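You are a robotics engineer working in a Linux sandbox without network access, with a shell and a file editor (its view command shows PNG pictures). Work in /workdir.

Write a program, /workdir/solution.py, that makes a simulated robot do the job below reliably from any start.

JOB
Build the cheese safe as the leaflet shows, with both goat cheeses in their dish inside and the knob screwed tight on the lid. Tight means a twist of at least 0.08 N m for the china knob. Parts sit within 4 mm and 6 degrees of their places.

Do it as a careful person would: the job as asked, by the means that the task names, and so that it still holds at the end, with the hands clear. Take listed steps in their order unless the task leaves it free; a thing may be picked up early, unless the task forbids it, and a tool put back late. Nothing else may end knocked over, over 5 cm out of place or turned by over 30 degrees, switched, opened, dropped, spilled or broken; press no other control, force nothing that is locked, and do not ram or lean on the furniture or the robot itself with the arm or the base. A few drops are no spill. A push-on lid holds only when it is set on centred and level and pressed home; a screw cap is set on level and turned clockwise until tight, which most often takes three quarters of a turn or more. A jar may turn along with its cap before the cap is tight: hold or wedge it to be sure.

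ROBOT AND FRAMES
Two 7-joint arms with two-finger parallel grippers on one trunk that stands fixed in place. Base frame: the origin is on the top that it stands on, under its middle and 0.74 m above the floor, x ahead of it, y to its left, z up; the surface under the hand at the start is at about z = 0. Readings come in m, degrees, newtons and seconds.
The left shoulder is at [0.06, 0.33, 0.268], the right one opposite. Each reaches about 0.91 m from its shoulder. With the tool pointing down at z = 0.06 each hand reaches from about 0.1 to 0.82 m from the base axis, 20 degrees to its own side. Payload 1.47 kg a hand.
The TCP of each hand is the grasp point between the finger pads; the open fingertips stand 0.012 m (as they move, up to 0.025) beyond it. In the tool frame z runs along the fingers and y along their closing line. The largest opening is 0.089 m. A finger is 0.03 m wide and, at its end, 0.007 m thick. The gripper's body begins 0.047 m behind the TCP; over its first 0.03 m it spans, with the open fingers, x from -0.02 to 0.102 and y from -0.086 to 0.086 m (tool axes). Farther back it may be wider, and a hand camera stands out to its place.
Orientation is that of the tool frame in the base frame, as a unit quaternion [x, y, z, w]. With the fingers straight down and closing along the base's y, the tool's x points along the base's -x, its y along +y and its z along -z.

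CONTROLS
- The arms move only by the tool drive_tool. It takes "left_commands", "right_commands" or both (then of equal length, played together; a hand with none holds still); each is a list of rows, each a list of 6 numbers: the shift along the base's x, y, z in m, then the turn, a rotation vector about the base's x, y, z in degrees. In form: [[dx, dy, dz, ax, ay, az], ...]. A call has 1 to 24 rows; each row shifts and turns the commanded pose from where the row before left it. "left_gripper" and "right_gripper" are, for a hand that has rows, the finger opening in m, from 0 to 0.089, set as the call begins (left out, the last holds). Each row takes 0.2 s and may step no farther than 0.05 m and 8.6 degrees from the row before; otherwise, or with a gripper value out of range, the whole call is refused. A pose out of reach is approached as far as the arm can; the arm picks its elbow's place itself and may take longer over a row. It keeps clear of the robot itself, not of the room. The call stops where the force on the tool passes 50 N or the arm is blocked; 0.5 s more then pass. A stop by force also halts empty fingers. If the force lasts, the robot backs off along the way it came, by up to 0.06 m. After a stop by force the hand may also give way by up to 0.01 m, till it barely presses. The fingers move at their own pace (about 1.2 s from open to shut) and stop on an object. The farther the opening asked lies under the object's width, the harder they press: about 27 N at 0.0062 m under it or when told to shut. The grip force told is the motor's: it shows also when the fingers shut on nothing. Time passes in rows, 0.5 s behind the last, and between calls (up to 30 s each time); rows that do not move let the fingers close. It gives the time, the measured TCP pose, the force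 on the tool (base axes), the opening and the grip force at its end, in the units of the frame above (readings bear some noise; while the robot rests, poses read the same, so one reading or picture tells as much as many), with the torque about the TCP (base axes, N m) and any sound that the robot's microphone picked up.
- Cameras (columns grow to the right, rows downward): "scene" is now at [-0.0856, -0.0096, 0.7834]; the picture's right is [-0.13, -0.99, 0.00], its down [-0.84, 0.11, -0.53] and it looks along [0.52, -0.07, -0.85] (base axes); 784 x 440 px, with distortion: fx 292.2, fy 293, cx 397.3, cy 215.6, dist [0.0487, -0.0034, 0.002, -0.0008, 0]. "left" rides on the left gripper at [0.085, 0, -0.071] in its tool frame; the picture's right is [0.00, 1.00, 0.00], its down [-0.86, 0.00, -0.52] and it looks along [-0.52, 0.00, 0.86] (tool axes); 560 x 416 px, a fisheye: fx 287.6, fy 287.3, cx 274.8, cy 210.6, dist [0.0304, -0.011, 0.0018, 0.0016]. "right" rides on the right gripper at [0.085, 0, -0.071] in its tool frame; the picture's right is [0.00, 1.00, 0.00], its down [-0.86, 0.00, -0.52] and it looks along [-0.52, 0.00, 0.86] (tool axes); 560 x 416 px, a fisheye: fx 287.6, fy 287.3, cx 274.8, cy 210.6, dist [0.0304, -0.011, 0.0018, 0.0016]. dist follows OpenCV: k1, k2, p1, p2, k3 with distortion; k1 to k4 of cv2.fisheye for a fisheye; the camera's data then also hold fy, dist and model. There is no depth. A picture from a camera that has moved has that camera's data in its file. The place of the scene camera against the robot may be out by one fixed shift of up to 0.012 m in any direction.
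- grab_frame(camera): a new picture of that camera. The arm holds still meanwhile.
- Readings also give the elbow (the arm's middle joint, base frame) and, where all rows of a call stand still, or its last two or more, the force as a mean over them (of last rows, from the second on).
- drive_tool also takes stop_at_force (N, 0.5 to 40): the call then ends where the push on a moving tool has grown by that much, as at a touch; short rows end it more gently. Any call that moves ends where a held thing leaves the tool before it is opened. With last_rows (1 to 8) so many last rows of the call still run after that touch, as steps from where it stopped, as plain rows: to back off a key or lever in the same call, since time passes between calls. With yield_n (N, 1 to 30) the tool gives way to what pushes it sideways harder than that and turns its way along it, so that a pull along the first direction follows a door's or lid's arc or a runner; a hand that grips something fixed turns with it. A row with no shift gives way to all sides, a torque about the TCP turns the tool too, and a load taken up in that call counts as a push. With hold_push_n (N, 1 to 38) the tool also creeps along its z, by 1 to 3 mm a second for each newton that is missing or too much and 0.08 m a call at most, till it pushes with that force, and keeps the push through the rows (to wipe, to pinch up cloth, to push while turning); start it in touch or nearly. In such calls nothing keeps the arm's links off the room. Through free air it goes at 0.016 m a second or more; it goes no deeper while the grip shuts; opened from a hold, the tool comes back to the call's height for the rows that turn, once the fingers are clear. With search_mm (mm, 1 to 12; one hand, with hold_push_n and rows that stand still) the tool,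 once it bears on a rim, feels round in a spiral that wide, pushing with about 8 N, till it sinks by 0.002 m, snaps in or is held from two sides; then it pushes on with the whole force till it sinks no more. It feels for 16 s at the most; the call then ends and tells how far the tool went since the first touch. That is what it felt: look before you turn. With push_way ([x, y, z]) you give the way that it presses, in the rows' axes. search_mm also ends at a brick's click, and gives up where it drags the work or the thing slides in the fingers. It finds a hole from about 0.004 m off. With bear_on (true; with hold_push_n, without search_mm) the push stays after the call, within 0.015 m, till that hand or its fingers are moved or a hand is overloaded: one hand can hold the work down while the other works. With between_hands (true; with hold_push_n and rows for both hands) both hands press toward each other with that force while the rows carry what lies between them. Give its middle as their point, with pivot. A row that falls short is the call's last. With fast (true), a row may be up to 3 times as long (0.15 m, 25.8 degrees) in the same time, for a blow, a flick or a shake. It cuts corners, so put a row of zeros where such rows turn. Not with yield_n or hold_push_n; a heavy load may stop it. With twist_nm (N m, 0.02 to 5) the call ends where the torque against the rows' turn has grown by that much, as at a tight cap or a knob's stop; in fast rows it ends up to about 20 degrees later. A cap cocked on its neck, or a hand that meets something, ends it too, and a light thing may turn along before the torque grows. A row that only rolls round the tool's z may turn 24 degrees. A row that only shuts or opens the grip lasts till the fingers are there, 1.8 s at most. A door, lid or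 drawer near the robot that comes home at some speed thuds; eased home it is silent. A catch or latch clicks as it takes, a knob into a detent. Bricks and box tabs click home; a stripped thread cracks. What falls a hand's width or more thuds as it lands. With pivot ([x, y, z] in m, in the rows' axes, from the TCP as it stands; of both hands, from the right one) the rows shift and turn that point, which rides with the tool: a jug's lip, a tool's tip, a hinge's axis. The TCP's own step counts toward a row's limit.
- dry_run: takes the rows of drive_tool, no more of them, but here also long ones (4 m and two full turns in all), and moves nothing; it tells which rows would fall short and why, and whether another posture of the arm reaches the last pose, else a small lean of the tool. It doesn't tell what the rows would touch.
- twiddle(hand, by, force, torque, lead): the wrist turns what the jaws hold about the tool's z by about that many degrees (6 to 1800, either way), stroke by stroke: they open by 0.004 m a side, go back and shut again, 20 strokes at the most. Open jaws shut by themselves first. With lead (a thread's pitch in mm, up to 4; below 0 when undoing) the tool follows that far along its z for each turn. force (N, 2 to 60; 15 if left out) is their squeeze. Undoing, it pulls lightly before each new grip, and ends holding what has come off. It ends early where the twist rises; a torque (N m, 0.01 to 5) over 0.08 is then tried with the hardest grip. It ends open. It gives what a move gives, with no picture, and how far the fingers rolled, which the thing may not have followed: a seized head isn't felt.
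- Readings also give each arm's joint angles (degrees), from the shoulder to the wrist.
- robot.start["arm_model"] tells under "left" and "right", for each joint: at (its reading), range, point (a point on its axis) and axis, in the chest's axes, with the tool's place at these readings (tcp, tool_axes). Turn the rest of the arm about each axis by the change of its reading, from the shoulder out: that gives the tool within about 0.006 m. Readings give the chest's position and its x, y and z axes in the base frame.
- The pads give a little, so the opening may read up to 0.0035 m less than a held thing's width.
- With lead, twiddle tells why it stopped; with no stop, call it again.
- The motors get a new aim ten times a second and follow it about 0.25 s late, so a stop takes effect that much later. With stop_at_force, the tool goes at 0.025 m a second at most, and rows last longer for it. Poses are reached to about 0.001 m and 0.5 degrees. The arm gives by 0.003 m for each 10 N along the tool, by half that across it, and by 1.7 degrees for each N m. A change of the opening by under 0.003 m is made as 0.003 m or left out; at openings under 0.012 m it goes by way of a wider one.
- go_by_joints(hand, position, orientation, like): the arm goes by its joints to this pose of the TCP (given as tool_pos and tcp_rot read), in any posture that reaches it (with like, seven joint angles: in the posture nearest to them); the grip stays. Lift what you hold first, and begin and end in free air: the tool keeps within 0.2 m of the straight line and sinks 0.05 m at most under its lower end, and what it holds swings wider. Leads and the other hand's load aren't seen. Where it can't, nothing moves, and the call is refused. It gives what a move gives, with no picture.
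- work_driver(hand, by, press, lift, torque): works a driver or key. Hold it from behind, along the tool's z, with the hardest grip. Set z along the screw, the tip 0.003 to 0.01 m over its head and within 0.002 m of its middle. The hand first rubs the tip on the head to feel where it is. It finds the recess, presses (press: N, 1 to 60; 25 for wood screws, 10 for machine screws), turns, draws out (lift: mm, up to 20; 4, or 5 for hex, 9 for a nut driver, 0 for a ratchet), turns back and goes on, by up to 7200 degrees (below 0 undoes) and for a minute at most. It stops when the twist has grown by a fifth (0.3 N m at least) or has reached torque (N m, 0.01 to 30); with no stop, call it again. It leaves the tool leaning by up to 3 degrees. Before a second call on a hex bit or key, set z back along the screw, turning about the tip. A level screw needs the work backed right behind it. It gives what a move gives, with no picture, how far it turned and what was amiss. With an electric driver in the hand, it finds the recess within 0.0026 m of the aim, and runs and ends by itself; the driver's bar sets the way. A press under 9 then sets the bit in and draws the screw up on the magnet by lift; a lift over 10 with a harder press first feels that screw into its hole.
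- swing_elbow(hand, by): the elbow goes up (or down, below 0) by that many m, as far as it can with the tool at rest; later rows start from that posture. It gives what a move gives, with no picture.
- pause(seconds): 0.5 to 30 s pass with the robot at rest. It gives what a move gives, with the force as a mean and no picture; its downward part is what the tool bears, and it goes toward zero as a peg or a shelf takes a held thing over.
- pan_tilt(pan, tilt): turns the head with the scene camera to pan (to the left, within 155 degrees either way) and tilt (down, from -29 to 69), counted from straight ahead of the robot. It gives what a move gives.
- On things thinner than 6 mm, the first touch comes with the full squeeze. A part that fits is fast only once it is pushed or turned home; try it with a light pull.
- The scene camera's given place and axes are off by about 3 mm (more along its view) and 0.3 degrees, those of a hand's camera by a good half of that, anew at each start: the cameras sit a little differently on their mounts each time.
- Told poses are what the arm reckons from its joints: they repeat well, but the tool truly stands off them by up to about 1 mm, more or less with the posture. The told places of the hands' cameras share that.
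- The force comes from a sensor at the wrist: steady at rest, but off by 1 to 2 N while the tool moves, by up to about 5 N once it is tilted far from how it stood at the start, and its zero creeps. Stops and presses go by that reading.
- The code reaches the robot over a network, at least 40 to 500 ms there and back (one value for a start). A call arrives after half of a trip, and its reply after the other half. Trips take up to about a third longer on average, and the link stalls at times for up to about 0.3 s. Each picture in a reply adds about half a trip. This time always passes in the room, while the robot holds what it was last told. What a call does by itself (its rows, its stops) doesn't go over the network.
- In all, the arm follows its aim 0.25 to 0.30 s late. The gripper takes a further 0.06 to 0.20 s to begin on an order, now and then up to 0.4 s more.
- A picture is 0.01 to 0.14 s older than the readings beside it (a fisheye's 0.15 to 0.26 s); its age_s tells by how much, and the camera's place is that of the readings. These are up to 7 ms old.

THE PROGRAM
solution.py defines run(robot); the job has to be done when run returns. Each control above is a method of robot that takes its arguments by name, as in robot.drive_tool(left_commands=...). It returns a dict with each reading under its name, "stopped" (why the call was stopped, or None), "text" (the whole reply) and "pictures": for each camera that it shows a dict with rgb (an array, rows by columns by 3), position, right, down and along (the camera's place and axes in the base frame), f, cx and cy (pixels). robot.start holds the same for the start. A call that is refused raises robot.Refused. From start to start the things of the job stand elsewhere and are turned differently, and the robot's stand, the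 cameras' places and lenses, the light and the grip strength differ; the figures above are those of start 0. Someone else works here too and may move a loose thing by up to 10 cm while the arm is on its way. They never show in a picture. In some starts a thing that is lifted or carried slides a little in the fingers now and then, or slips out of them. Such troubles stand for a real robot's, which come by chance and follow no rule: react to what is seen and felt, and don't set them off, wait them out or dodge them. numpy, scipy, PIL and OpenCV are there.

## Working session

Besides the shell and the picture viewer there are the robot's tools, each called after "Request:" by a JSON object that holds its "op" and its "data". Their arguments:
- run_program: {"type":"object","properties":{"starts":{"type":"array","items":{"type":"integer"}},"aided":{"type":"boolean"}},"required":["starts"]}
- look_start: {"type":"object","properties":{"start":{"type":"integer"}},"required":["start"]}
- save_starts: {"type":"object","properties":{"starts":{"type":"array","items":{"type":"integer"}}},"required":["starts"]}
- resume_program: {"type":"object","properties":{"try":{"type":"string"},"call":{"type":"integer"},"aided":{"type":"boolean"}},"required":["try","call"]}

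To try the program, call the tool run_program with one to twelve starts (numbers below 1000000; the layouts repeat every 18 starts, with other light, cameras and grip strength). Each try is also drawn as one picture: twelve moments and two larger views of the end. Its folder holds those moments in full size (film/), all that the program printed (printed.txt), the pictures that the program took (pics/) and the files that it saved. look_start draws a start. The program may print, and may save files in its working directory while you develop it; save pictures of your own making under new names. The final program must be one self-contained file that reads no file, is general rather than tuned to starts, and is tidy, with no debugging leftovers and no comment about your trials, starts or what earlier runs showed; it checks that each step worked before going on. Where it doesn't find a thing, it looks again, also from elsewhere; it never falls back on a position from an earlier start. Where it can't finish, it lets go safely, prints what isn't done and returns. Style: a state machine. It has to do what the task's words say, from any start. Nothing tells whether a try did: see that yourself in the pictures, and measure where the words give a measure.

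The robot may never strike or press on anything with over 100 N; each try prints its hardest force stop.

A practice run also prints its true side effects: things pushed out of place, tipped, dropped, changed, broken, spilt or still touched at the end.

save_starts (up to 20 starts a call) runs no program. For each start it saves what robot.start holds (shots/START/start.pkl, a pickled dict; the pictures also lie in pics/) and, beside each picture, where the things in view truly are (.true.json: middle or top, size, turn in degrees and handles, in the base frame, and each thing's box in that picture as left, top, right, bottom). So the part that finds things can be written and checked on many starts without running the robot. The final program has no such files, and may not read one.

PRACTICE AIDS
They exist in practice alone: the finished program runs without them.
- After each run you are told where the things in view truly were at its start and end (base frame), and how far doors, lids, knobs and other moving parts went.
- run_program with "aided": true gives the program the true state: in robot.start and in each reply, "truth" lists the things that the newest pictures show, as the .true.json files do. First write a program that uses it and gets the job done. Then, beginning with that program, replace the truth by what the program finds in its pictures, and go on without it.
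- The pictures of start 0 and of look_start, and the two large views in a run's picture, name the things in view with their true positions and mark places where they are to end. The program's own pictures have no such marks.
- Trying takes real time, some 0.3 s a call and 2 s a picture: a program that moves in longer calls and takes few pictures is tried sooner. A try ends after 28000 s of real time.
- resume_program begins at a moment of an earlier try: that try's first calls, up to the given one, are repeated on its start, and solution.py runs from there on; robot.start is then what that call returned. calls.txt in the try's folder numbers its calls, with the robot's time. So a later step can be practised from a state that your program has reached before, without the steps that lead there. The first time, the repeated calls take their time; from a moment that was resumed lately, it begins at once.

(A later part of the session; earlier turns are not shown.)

Request:
{"op": "run_program", "data": {"starts": [38,39,47,54]}}

```text
start 38: the program ran to its end; ended at 7925 s after 6977 calls; force stops 0; side effects: cs short1 is still touched; picture: runs/024_start38/film.png
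truly, at the start (base frame, m): cheese safe base middle [0.391, 0.002, 0.013], turned 0.0 degrees; grooved post middle [0.275, 0.39, 0.068], turned -90.0 degrees; grooved post middle [0.275, 0.33, 0.068], turned 0.0 degrees; grooved post middle [0.275, 0.27, 0.068], turned -90.0 degrees; grooved post middle [0.275, 0.21, 0.068], turned 0.0 degrees; long gauze panel middle [0.505, 0.355, 0.057], turned -90.0 degrees; long gauze panel middle [0.405, 0.355, 0.057], turned -90.0 degrees; short gauze panel middle [0.455, 0.225, 0.057], turned -90.0 degrees; short gauze panel middle [0.35, 0.225, 0.057], turned -90.0 degrees; blue stoneware dish middle [0.332, -0.198, 0.018], turned -90.0 degrees; goat cheese middle [0.346, -0.303, 0.027], turned 127.0 degrees; goat cheese middle [0.242, -0.38, 0.027], turned 88.0 degrees; cheese safe lid middle [0.468, -0.26, 0.036], turned -90.0 degrees; china knob middle [0.133, -0.191, 0.016], turned 114.0 degrees; panel board middle [0.39, 0.3, 0.015], turned -90.0 degrees; lid board middle [0.39, -0.26, 0.011], turned -90.0 degrees
truly, at the end (base frame, m): cheese safe base middle [0.391, 0.0, 0.013], turned 0.0 degrees; grooved post middle [0.316, -0.056, 0.064], turned -90.0 degrees; grooved post middle [0.466, -0.055, 0.064], turned 90.0 degrees; grooved post middle [0.465, 0.055, 0.064], turned -180.0 degrees; grooved post middle [0.315, 0.054, 0.064], turned -89.0 degrees; long gauze panel middle [0.392, -0.055, 0.073], turned -179.0 degrees; long gauze panel middle [0.391, 0.055, 0.073], turned -180.0 degrees; short gauze panel middle [0.451, 0.224, 0.057], turned -91.0 degrees; short gauze panel middle [0.314, 0.004, 0.188], turned -90.0 degrees; blue stoneware dish middle [0.391, 0.0, 0.029], turned -180.0 degrees;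 goat cheese middle [0.363, 0.001, 0.047], turned -173.0 degrees; goat cheese middle [0.418, 0.001, 0.047], turned 141.0 degrees; cheese safe lid middle [0.468, -0.26, 0.036], turned -90.0 degrees; china knob middle [0.133, -0.191, 0.016], turned 114.0 degrees; lid board middle [0.39, -0.26, 0.011], turned -90.0 degrees; panel board middle [0.388, 0.3, 0.015], turned -92.0 degrees
t=406 INSERT: the post does not go into its place
t=440 The post is set down.
t=696 INSERT: the post does not go into its place
t=734 The post is set down.
t=1358 INSERT: the short panel does not go into its place
t=1389 The short panel is set down.
t=1597 INSERT: the short panel does not go into its place
t=1630 The short panel is set down.
t=1836 INSERT: the short panel does not go into its place
t=1867 The short panel is set down.
t=2113 INSERT: the short panel does not go into its place
t=2197 The short panel is set down.
t=2420 INSERT: the short panel does not go into its place
t=2465 The short panel is set down.
t=2689 INSERT: the short panel does not go into its place
t=2732 The short panel is set down.
t=2980 INSERT: the short panel does not go into its place
t=3065 The short panel is set down.
t=3309 INSERT: the short panel does not go into its place
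t=3384 The short panel is set down.
t=3604 INSERT: the short panel does not go into its place
t=3678 The short panel is set down.
t=3913 INSERT: the short panel does not go into its place
t=4000 The short panel is set down.
t=4223 INSERT: the short panel does not go into its place
t=4306 The short panel is set down.
t=4551 INSERT: the short panel does not go into its place
t=4582 The short panel is set down.
t=4818 INSERT: the short panel does not go into its place
t=4891 The short panel is set down.
t=5135 INSERT: the short panel does not go into its place
t=5179 The short panel is set down.
t=5411 INSERT: the short panel does not go into its place
t=5476 The short panel is set down.
t=5725 INSERT: the short panel does not go into its place
t=5777 The short panel is set down.
t=6025 INSERT: the short panel does not go into its place
t=6118 The short panel is set down.
t=6364 INSERT: the short panel does not go into its place
t=6401 The short panel is set down.
t=6641 INSERT: the short panel does not go into its place
t=6715 The short panel is set down.
t=6953 INSERT: the short panel does not go into its place
t=7093 The short panel is set down.
t=7347 INSERT: the short panel does not go into its place
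t=7388 The short panel is set down.
t=7642 INSERT: the short panel does not go into its place
t=7678 The short panel is set down.
t=7925 INSERT: the short panel does not go into its place

start 39: the program ran to its end; ended at 987 s after 383 calls; force stops 0; side effects: none; picture: runs/024_start39/film.png
truly, at the start (base frame, m): cheese safe base middle [0.379, 0.034, 0.013], turned 35.0 degrees; grooved post middle [0.275, 0.44, 0.068], turned -90.0 degrees; grooved post middle [0.275, 0.38, 0.068], turned 0.0 degrees; grooved post middle [0.275, 0.32, 0.068], turned -90.0 degrees; grooved post middle [0.275, 0.26, 0.068], turned 0.0 degrees; long gauze panel middle [0.505, 0.405, 0.057], turned -90.0 degrees; long gauze panel middle [0.405, 0.405, 0.057], turned -90.0 degrees; short gauze panel middle [0.455, 0.275, 0.057], turned -90.0 degrees; short gauze panel middle [0.35, 0.275, 0.057], turned -90.0 degrees; blue stoneware dish middle [0.321, -0.147, 0.018], turned -14.0 degrees; goat cheese middle [0.302, -0.242, 0.027], turned 63.0 degrees; goat cheese middle [0.171, -0.267, 0.017], turned 36.0 degrees; cheese safe lid middle [0.47, -0.245, 0.036], turned -92.0 degrees; china knob middle [0.171, -0.083, 0.016], turned -132.0 degrees; lid board middle [0.392, -0.242, 0.011], turned -92.0 degrees; panel board middle [0.39, 0.35, 0.015], turned -90.0 degrees
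truly, at the end (base frame, m): cheese safe base middle [0.379, 0.034, 0.013], turned 35.0 degrees; grooved post middle [0.275, 0.44, 0.068], turned -90.0 degrees; grooved post middle [0.275, 0.38, 0.068], turned 0.0 degrees; grooved post middle [0.275, 0.32, 0.068], turned -90.0 degrees; grooved post middle [0.275, 0.26, 0.068], turned 0.0 degrees; long gauze panel middle [0.505, 0.405, 0.057], turned -90.0 degrees; long gauze panel middle [0.405, 0.405, 0.057], turned -90.0 degrees; short gauze panel middle [0.455, 0.275, 0.057], turned -90.0 degrees; short gauze panel middle [0.35, 0.275, 0.057], turned -90.0 degrees; blue stoneware dish middle [0.321, -0.147, 0.018], turned -14.0 degrees; goat cheese middle [0.302, -0.242, 0.027], turned 63.0 degrees; goat cheese middle [0.171, -0.267, 0.017], turned 36.0 degrees; cheese safe lid middle [0.47, -0.245, 0.036], turned -92.0 degrees; china knob middle [0.171, -0.083, 0.016], turned -132.0 degrees
t=155 APPROACH: the dish is not where it was
t=230 APPROACH: the dish is not where it was
t=304 APPROACH: the dish is not where it was
t=378 APPROACH: the dish is not where it was
t=452 APPROACH: the dish is not where it was
t=526 APPROACH: the dish is not where it was
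t=601 APPROACH: the dish is not where it was
t=675 APPROACH: the dish is not where it was
t=749 APPROACH: the dish is not where it was
t=824 APPROACH: the dish is not where it was
t=898 APPROACH: the dish is not where it was
t=972 APPROACH: the dish is not where it was
t=986 Not done: dish not in place, cheese not in place, cheese not in place, post not in place, post not in place, p

start 47: the program ran to its end; ended at 1857 s after 1311 calls; force stops 0; side effects: none; picture: runs/024_start47/film.png
truly, at the start (base frame, m): cheese safe base middle [0.398, 0.007, 0.013], turned 175.0 degrees; grooved post middle [0.275, 0.39, 0.068], turned -90.0 degrees; grooved post middle [0.275, 0.33, 0.068], turned 0.0 degrees; grooved post middle [0.275, 0.27, 0.068], turned -90.0 degrees; grooved post middle [0.275, 0.21, 0.068], turned 0.0 degrees; long gauze panel middle [0.505, 0.355, 0.057], turned -90.0 degrees; long gauze panel middle [0.405, 0.355, 0.057], turned -90.0 degrees; short gauze panel middle [0.455, 0.225, 0.057], turned -90.0 degrees; short gauze panel middle [0.35, 0.225, 0.057], turned -90.0 degrees; blue stoneware dish middle [0.285, -0.134, 0.018], turned 177.0 degrees; goat cheese middle [0.358, -0.313, 0.027], turned 179.0 degrees; goat cheese middle [0.239, -0.345, 0.027], turned 39.0 degrees; cheese safe lid middle [0.468, -0.26, 0.036], turned -90.0 degrees; china knob middle [0.177, -0.212, 0.016], turned -6.0 degrees; lid board middle [0.39, -0.26, 0.011], turned -90.0 degrees; panel board middle [0.39, 0.3, 0.015], turned -90.0 degrees
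truly, at the end (base frame, m): cheese safe base middle [0.398, 0.007, 0.013], turned 175.0 degrees; grooved post middle [0.477, 0.056, 0.064], turned 175.0 degrees; grooved post middle [0.468, -0.054, 0.064], turned 84.0 degrees; grooved post middle [0.319, -0.042, 0.064], turned -5.0 degrees; grooved post middle [0.328, 0.068, 0.064], turned -95.0 degrees; long gauze panel middle [0.394, -0.048, 0.073], turned 175.0 degrees; long gauze panel middle [0.403, 0.062, 0.073], turned -4.0 degrees; short gauze panel middle [0.473, 0.002, 0.073], turned -95.0 degrees; short gauze panel middle [0.324, 0.014, 0.073], turned -95.0 degrees; blue stoneware dish middle [0.399, 0.007, 0.029], turned 175.0 degrees; goat cheese middle [0.428, 0.004, 0.047], turned 34.0 degrees; cheese safe lid middle [0.398, 0.006, 0.128], turned -4.0 degrees; china knob middle [0.177, -0.212, 0.016], turned -6.0 degrees; lid board middle [0.39, -0.26, 0.011], turned -90.0 degrees
t=705 INSERT: the long panel does not go into its place
t=733 The long panel is set down.
t=877 INSERT: the long panel does not go into its place
t=913 The long panel is set down.
t=1062 INSERT: the long panel does not go into its place
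t=1099 The long panel is set down.
t=1244 INSERT: the long panel does not go into its place
t=1284 The long panel is set down.
t=1291 APPROACH: the long panel is not where it was
t=1821 APPROACH: the left hand did not get where it was sent
t=1823 RECOVER: the left hand did not get where it was sent
t=1825 RECOVER: the left hand did not get where it was sent
t=1826 RECOVER: the left hand did not get where it was sent
t=1828 RECOVER: the left hand did not get where it was sent
t=1830 RECOVER: the left hand did not get where it was sent
t=1832 RECOVER: the left hand did not get where it was sent
t=1834 RECOVER: the left hand did not get where it was sent
t=1836 RECOVER: the left hand did not get where it was sent
t=1838 RECOVER: the left hand did not get where it was sent
t=1840 RECOVER: the left hand did not get where it was sent
t=1842 RECOVER: the left hand did not get where it was sent
t=1844 RECOVER: the left hand did not get where it was sent
t=1846 RECOVER: the left hand did not get where it was sent
t=1848 RECOVER: the left hand did not get where it was sent
t=1850 RECOVER: the left hand did not get where it was sent
t=1852 RECOVER: the left hand did not get where it was sent
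t=1853 RECOVER: the left hand did not get where it was sent
t=1855 RECOVER: the left hand did not get where it was sent
t=1857 RECOVER: the left hand did not get where it was sent

start 54: the program ran to its end; ended at 2138 s after 1146 calls; force stops 0; side effects: none; picture: runs/024_start54/film.png
truly, at the start (base frame, m): cheese safe base middle [0.351, -0.125, 0.013], turned -97.0 degrees; grooved post middle [0.275, 0.24, 0.068], turned -90.0 degrees; grooved post middle [0.275, 0.18, 0.068], turned 0.0 degrees; grooved post middle [0.275, 0.12, 0.068], turned -90.0 degrees; grooved post middle [0.275, 0.06, 0.068], turned 0.0 degrees; long gauze panel middle [0.505, 0.205, 0.057], turned -90.0 degrees; long gauze panel middle [0.405, 0.205, 0.057], turned -90.0 degrees; short gauze panel middle [0.455, 0.075, 0.057], turned -90.0 degrees; short gauze panel middle [0.35, 0.075, 0.057], turned -90.0 degrees; blue stoneware dish middle [0.317, -0.327, 0.018], turned -75.0 degrees; goat cheese middle [0.328, -0.45, 0.027], turned -88.0 degrees; goat cheese middle [0.269, -0.519, 0.027], turned -15.0 degrees; cheese safe lid middle [0.459, -0.394, 0.036], turned -88.0 degrees; china knob middle [0.227, -0.325, 0.026], turned 65.0 degrees; lid board middle [0.381, -0.396, 0.011], turned -88.0 degrees; panel board middle [0.39, 0.15, 0.015], turned -90.0 degrees
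truly, at the end (base frame, m): cheese safe base middle [0.352, -0.125, 0.013], turned -97.0 degrees; grooved post middle [0.305, -0.043, 0.064], turned -98.0 degrees; grooved post middle [0.286, -0.192, 0.064], turned -7.0 degrees; long gauze panel middle [0.296, -0.118, 0.073], turned -97.0 degrees; blue stoneware dish middle [0.351, -0.124, 0.029], turned 83.0 degrees; cheese safe lid middle [0.352, -0.125, 0.129], turned -100.0 degrees; china knob middle [0.352, -0.125, 0.146], turned 40.0 degrees
t=680 INSERT: the post does not go into its place
t=718 The post is set down.
t=826 INSERT: the post does not go into its place
t=916 INSERT: the post does not go into its place
t=1002 GRASP: the fingers did not shut on the post
t=1083 GRASP: the fingers did not shut on the post
t=1162 APPROACH: the post is not where it was
t=1875 The knob is set down.
t=1988 time: 1987.9
left_tool_pos: [0.3493, -0.1255, 0.1733]
left_tcp_rot: [0.553, 0.833, 0.009, -0.013]
left_force: 
t=2040 time: 2040.0
left_tool_pos: [0.3485, -0.1266, 0.171]
left_tcp_rot: [0.558, 0.83, 0.009, -0.007]
left_force: [0
t=2092 time: 2092.2
left_tool_pos: [0.3474, -0.1266, 0.1685]
left_tcp_rot: [0.556, 0.831, 0.004, -0.003]
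left_force: 
t=2117 time: 2116.7
left_tool_pos: [0.3477, -0.1265, 0.1677]
left_tcp_rot: [-0.192, 0.981, 0.005, 0.007]
left_force: 
t=2138 The cheese safe is built.
```

```bash
cd /workdir && wc -l dev/src/*.py && ls runs | tail -12
```

```text
  131 dev/src/a_geom.py
  147 dev/src/b_shapes.py
  206 dev/src/c_vision.py
  172 dev/src/d_world.py
   97 dev/src/e_search.py
  126 dev/src/f_arm.py
  122 dev/src/g_plan.py
  386 dev/src/h_machine.py
 1387 total
017_start3
018_start11
018_start16
019_start0
020_start0
021_start0
022_start16
023_start16
024_start38
024_start39
024_start47
024_start54
```

```bash
cd /workdir && cat dev/src/h_machine.py
```

```text
# ---------------------------------------------------------------- the state machine

class State(Enum):
    SURVEY = auto()         # look over the table and find all things
    CHOOSE = auto()         # pick the next part, the hand and the grip
    APPROACH = auto()       # bring the open fingers round the part
    GRASP = auto()          # shut them and lift it
    CARRY = auto()          # take it over its goal
    ALIGN = auto()          # see how part and goal lie to each other
    INSERT = auto()         # feel it into its place
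    SCREW = auto()          # turn the knob tight
    RELEASE = auto()        # let go and see that it sits right
    RECOVER = auto()        # after trouble: get the hand free
    FINISH = auto()         # hands clear, and report


# Where each hand's camera surveys the table from: x, y and the tool's yaw. The second set is for looking again.
VIEWPOINTS = ({"right": ((0.32, -0.46, 170), (0.33, -0.28, 180), (0.33, -0.08, 190)),
               "left": ((0.33, 0.36, 180), (0.33, 0.17, 180), (0.28, -0.05, 165))},
              {"right": ((0.38, -0.40, 140), (0.40, -0.20, 215), (0.26, -0.02, 235)),
               "left": ((0.38, 0.30, 215), (0.40, 0.08, 140), (0.26, -0.16, 130))})


@dataclass
class Stage:
    """A stretch of the way down into a place. Heights are in mm over the goal."""
    top: float
    bottom: float
    passed: float           # under this height it is through
    force: float            # the push at which it gives up, in N
    lean: np.ndarray = field(default_factory=lambda: np.eye(4))
    hinge: float = None     # where along a panel (mm) it is already caught in a groove


def stages(job):
    """A panel goes in aslant, one end after the other; other parts go straight."""
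    kind, depth = job.thing.kind, job.depth
    if depth < 12:
        return [Stage(depth + 3, -6, 2.5 if depth else np.inf, 1.5)]
    seat = Stage(3, -5, 6, 3)
    if depth < 50:
        return [Stage(depth + 3, depth - 7, depth - 5, 3 if kind is POST else 1.1), seat]
    end = kind.shape.hull[:, 0].max() / MM
    slant = turn(y=np.degrees(5 / end))
    return [Stage(depth + 8, depth, depth + 1.2, 1.1, shift(-1.5 * MM) @ slant),
            Stage(depth - 1, depth - 10, depth - 8.8, 1.1, shift(1.5 * MM) @ slant, end), seat]


def search_offset(kind, stage, count, rounds):
    """Where to try next, beside the aim: a spiral, or for a panel to and fro across its grooves."""
    if kind not in PANELS:
        angle, radius = 2.4 * count + rounds, (0.45 + 0.15 * rounds) * kind.play * np.sqrt(count) * MM
        return shift(radius * np.cos(angle), radius * np.sin(angle))
    across = 0.7 * (-1) ** (count + rounds) * np.ceil(count / 2)
    if stage.hinge is None:
        return shift(y=across * MM)
    return shift(stage.hinge * MM) @ turn(z=np.degrees(across / 2 / stage.hinge)) @ shift(-stage.hinge * MM)


class Builder:
    MOST_TROUBLES, MOST_JOBS, MOST_ROUNDS = 12, 40, 4

    def __init__(self, robot):
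        self.arms = [Arm(robot, side) for side in ("right", "left")]
        self.world, self.job, self.origin = World(), None, None
        self.holding = self.tight = False
        self.troubles = self.jobs_begun = self.rounds = 0

    def run(self):
        state = State.SURVEY
        while state is not None:
            try:
                state = getattr(self, state.name.lower())()
            except Trouble as trouble:
                print(f"{state.name}: {trouble}")
                self.troubles += 1
                if state is State.FINISH or self.troubles > 2 * self.MOST_TROUBLES:
                    return
                state = State.RECOVER

    # -- states

    def survey(self):
        world, pictures = self.world, []
        for viewpoints in VIEWPOINTS:
            for arm in self.arms:
                own = [self.view(arm, shift(x, y, 0.44) @ turn(z=yaw) @ DOWN @ turn(y=25) @ shift(-0.085, 0, 0.071))
                       for x, y, yaw in viewpoints[arm.side]]
                pictures += own
                if arm.mount is arm.told_mount:
                    self.calibrate(arm, own)
            take_stock(world, pictures)
            if not world.missing():
                break
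        if any(kind in world.missing() for kind in (BOARD, BASE, LID)):
            raise Trouble("the base, the lid or a board is not in sight")
        if not world.keep_out:
            world.fence()
        for place in PLACES:
            for thing in world.all(place.kind):
                world.assign(thing)
        return State.CHOOSE

    def choose(self):
        world, places = self.world, self.world.open_places()
        self.jobs_begun += 1
        if self.jobs_begun > self.MOST_JOBS or (self.tight and not places):
            return State.FINISH
        if not places:
            knob = world.all(KNOB)[0]
            self.job = self.plan([knob], [(knob.place, pose) for pose in KNOB.turns(knob.pose)])
        else:
            kind = PLACES[places[0]].kind
            things = [thing for thing in world.all(kind) if thing.place is None]
            if not things:
                raise Trouble(f"a {kind.name} is not in sight")
            goals = [(place, pose) for place in places if PLACES[place].kind is kind
                     for pose in kind.turns(world.pose_of(place))]
            self.job = self.plan(things, goals) or self.plan_regrip(things)
        if self.job is None:
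            raise Trouble("neither hand can get at the next part")
        self.origin, self.rounds = self.job.thing.pose, 0
        return State.APPROACH

    def approach(self):
        job, arm, thing = self.job, self.job.arm, self.job.thing
        self.go(arm, self.over_thing(50), job.opening)
        self.see(thing, arm.look())
        arm.prepare(thing.pose @ job.grip)
        for room in (6, None):
            if arm.steer(self.over_thing(room), step=4, guard=5):
                raise Trouble(f"the hand touched something on its way to the {thing.kind.name}")
            self.see(thing, arm.look())
        arm.follow([thing.pose @ job.grip], rest=2)
        return State.GRASP

    def grasp(self):
        job, arm, kind = self.job, self.job.arm, self.job.thing.kind
        arm.grip(kind.closing)
        for extra in (0.6, 1.2):
            if kind is CHEESE and arm.squeeze < 2.5:
                arm.grip(job.opening)
                arm.grip(kind.closing - extra)
        if not self.holds():
            raise Trouble(f"the fingers did not shut on the {kind.name}")
        if job.thing.place is not None:
            return State.SCREW
        self.holding, self.origin = True, job.thing.pose
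        arm.follow([cleared(arm.aim, job.boxes(), self.obstacles(job.thing) + HOLDERS)], step=10)
        self.see_load(arm.look())
        return State.CARRY

    def carry(self):
        job, arm = self.job, self.job.arm
        end = self.tool_at(job.depth + 25)
        arm.follow(route(arm, arm.aim, end, job.boxes(), self.obstacles(job.thing)), step=25)
        self.see_load(arm.look())
        arm.prepare(self.tool_at(0))
        return State.ALIGN

    def align(self):
        job, arm = self.job, self.job.arm
        aside = shift(y=25 * MM * (job.depth > 50))     # a panel right over its place hides the far post
        if arm.steer(self.tool_at(job.depth + 20, aside), step=4, guard=4):
            raise Trouble(f"the {job.thing.kind.name} touched something on its way")
        picture = arm.look()
        self.see_load(picture)
        self.see_goal(picture)
        return State.INSERT

    def insert(self):
        job, arm, kind = self.job, self.job.arm, self.job.thing.kind
        free, found = arm.lift, np.eye(4)
        arm.follow([self.tool_at(job.depth + 15, stages(job)[0].lean)], step=8, rest=0)
        for stage in stages(job):
            found = self.peck(stage, found, free)
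            if found is None:
                break
        else:
            return State.SCREW if kind is KNOB and job.place is not None else State.RELEASE
        arm.follow([shift(z=(job.depth + 20 - self.height()) * MM) @ arm.aim], step=10)
        self.rounds += 1
        if self.rounds >= self.MOST_ROUNDS:
            raise Trouble(f"the {kind.name} does not go into its place")
        return State.ALIGN

    def screw(self):
        arm, self.holding = self.job.arm, False
        for _ in range(6):
            reply = arm.twiddle(by=720, force=15, torque=0.12, lead=1)
            print(reply["text"])
            self.tight = "twist" in reply["text"]
            if self.tight:
                break
            arm.follow([shift(z=-1.5 * MM) @ arm.aim], rest=0)
        return State.RELEASE

    def release(self):
        job, arm, thing = self.job, self.job.arm, self.job.thing
        arm.grip(job.opening)
        self.holding = False
        thing.pose = shift(z=-THREAD * (thing.kind is KNOB and self.tight)) @ job.goal
        arm.follow([shift(z=20 * MM) @ cleared(arm.aim, hand_boxes(arm.width), self.obstacles())], step=10)
        picture = arm.look()
        self.see_goal(picture)
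        self.see(thing, picture)
        self.world.assign(thing)
        if thing.place != job.place:
            raise Trouble(f"the {thing.kind.name} does not sit in its place")
        print(f"The {thing.kind.name} is {'set down' if job.place is None else 'in place'}.")
        return State.CHOOSE

    def recover(self):
        job = self.job
        if self.holding and self.holds():
            if job.goal is not self.origin:
                job.goal, job.place, self.rounds = self.origin, None, 0
                in_holder = job.thing.kind in (POST, *PANELS) and tilt(job.goal) < 1 and job.goal[2, 3] > 5 * MM
                job.depth = 20 if in_holder else 0
                return State.CARRY
            job.arm.follow([shift(z=-0.2) @ job.arm.aim], step=3, guard=4)
        self.holding = False
        if job and not job.arm.parked:
            job.arm.grip(max(job.opening, job.arm.width / MM))
            job.arm.follow([cleared(job.arm.aim, hand_boxes(job.arm.width), self.obstacles())], step=10)
        return State.SURVEY if self.troubles < self.MOST_TROUBLES else State.FINISH

    def finish(self):
        for arm in self.arms:
            self.park(arm)
        undone = [PLACES[place].kind.name + " not in place" for place in self.world.open_places()]
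        undone += [] if self.tight else ["knob not screwed tight"]
        print("Not done: " + ", ".join(undone) if undone else "The cheese safe is built.")

    # -- choosing

    def plan(self, things, goals):
        """The easiest job that an arm can do, tried out without moving."""
        arms = list(self.arms)
        while arms:
            first = next(jobs(self.world, arms, things, goals), None)
            if first is None:
                return None
            arm, beyond = first[1].arm, set()
            arms.remove(arm)
            self.use(arm)
            for pose, job in jobs(self.world, [arm], things, goals):
                pick, put = pose @ job.grip, job.goal @ job.grip
                if len(beyond) > 15:
                    break
                if beyond & {landmark(pick), landmark(put)}:
                    continue
                there = route(arm, arm.aim, pick, hand_boxes(job.opening * MM), self.obstacles())
                back = route(arm, pick, put, job.boxes(), self.obstacles(job.thing))
                if not arm.reaches(thinned(there) + [pick]):
                    beyond.add(landmark(pick))
                elif not arm.reaches(thinned(there) + [pick] + thinned(back) + [put]):
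                    beyond.add(landmark(put))
                else:
                    job.thing.pose = pose
                    return job
        return None

    def plan_regrip(self, things):
        """A job that sets a thing down where it can be gripped better: standing if possible, else lying."""
        for thing, rest in product(things, (STANDING, turn(y=90))):
            rest = shift(z=-Thing(thing.kind, rest).heights().min()) @ rest
            goals = [(None, shift(x, y) @ turn(z=yaw) @ rest @ turn(z=roll))
                     for x, y in free_spots(self.world, thing, self.arms) for yaw in range(0, 360, 30)
                     for roll in (range(0, 360, thing.kind.ways) if tilt(rest) > 1 else (0,))]
            job = self.plan([thing], goals)
            if job:
                return job
        return None

    # -- looking

    def calibrate(self, arm, pictures):
        take_stock(self.world, pictures, (BASE,))
        if self.world.all(BASE):
            radius, bearing = arm.polar(self.world.all(BASE)[0].pose @ DOWN)[:2]
            close = [self.view(arm, arm.unpolar(radius, bearing, 0.2, yaw)) for yaw in (180, 290, 70)]
            calibrate(arm, self.world, pictures + close)

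    def see(self, thing, picture):
        """Measures a thing close up."""
        doubt, lean = ((3, 3, 2), 3) if 2 < tilt(thing.pose) < 178 else ((3, 3, 0.5), 0)
        pose, score = measure(self.world, thing, [picture], doubt, lean, reaches=(8, 5, 3, 2, 1.5))
        if score is not None and score < SEEN_CLOSE:
            raise Trouble(f"the {thing.kind.name} is not where it was")
        if score is not None:
            self.world.move(thing, pose)

    def see_goal(self, picture):
        """Measures the things that make up the goal, and moves the goal along with them."""
        job = self.job
        if job.place is not None:
            before = self.world.pose_of(job.place)
            for thing in self.world.supports(job.place):
                self.see(thing, picture)
            job.goal = self.world.pose_of(job.place) @ inverse(before) @ job.goal

    def see_load(self, picture):
        """Measures how the part sits in the fingers; it may have slid or turned in them."""
        job, kind, shape = self.job, self.job.thing.kind, self.job.thing.kind.shape
        if not self.holds():
            raise Trouble(f"the {kind.name} is no longer in the fingers")
        pose = picture.tool @ inverse(job.grip)
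        if kind in PANELS:
            pose = fit_edge_on(shape, pose, picture)
            pose = fit(shape, pose, [picture], (0, 0.5, 0, 0.2, 0, 0.2), about=picture.tool, reaches=(4, 2.5, 1.5))[0]
        else:
            doubt, fits = (2, 0.5, 2, 0.3, 2, 3 if kind is LID else 0.2), [(SEEN_CLOSE, pose)]
            for slide in (0, -3, 3, 6, 9, 12, 16, 20, 24, 28):
                guess = shift(z=-slide * MM) @ pose
                guess = fit(shape, guess, [picture], doubt, about=picture.tool, reaches=(6, 4, 2.5, 1.5))[0]
                fits.append(((agreement(shape, guess, [picture]) or 0) - 0.03 * bool(slide), guess))
            pose = max(fits, key=lambda entry: entry[0])[1]
        job.thing.pose, job.grip = pose, inverse(pose) @ picture.tool

    def holds(self):
        arm = self.job.arm
        return arm.squeeze > 1.5 and -4 < arm.width / MM - self.job.thing.kind.width < 2

    def over_thing(self, room):
        """The tool's pose with the fingertips so many mm over the part; for None, round it."""
        job = self.job
        tool = job.thing.pose @ job.grip
        tips = corners(placed(tool, finger_boxes(job.thing.kind.width * MM)))[:, 2].min()
        return tool if room is None else shift(z=job.thing.heights().max() + room * MM - tips) @ tool

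    def tool_at(self, height, offset=np.eye(4)):
        """The tool's pose with the load so many mm over its goal."""
        return shift(z=height * MM) @ self.job.goal @ offset @ self.job.grip

    def height(self):
        """How many mm the load is over its goal."""
        job = self.job
        return ((job.arm.pose @ inverse(job.grip))[2, 3] - job.goal[2, 3]) / MM

    # -- moves that several states use

    def peck(self, stage, start, free):
        """Tries spots round a start till the load gets through a stage, and gives that spot."""
        arm, top = self.job.arm, stage.top
        for count in range(7):
            spot = start @ search_offset(self.job.thing.kind, stage, count, self.rounds)
            if arm.steer(self.tool_at(top, spot @ stage.lean), step=3, rest=2, guard=4):
                return spot if self.height() < stage.passed else None
            arm.feel(self.height() - stage.bottom, min(arm.lift, free + 0.7) + stage.force)
            if self.height() < stage.passed:
                return spot
            top = self.height() + 2.5
            arm.follow([shift(z=3 * MM) @ arm.aim], rest=0)
        return None

    def obstacles(self, *without):
        return self.world.boxes(*without) + self.world.keep_out

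    def use(self, arm):
        """Gets the other arm out of this one's way."""
        for other in self.arms:
            if other is not arm:
                self.park(other)

    def go(self, arm, end, opening):
        """Takes the empty hand over all obstacles to a pose in free air."""
        path = route(arm, arm.aim, end, hand_boxes(max(arm.width, opening * MM)), self.obstacles())
        arm.follow(path + [end], opening=opening)

    def park(self, arm):
        if not arm.parked:
            if arm.aim[2, 3] > 0.25:
                arm.follow([shift(z=max(0.34 - arm.aim[2, 3], 0)) @ arm.aim], rest=0)
            self.go(arm, arm.unpolar(0.42, 68 * arm.outward, 0.35), 88)
            arm.unwind()
            arm.parked = True

    def view(self, arm, pose):
        self.use(arm)
        self.go(arm, pose, 88)
        return arm.look()


def run(robot):
    Builder(robot).run()
```

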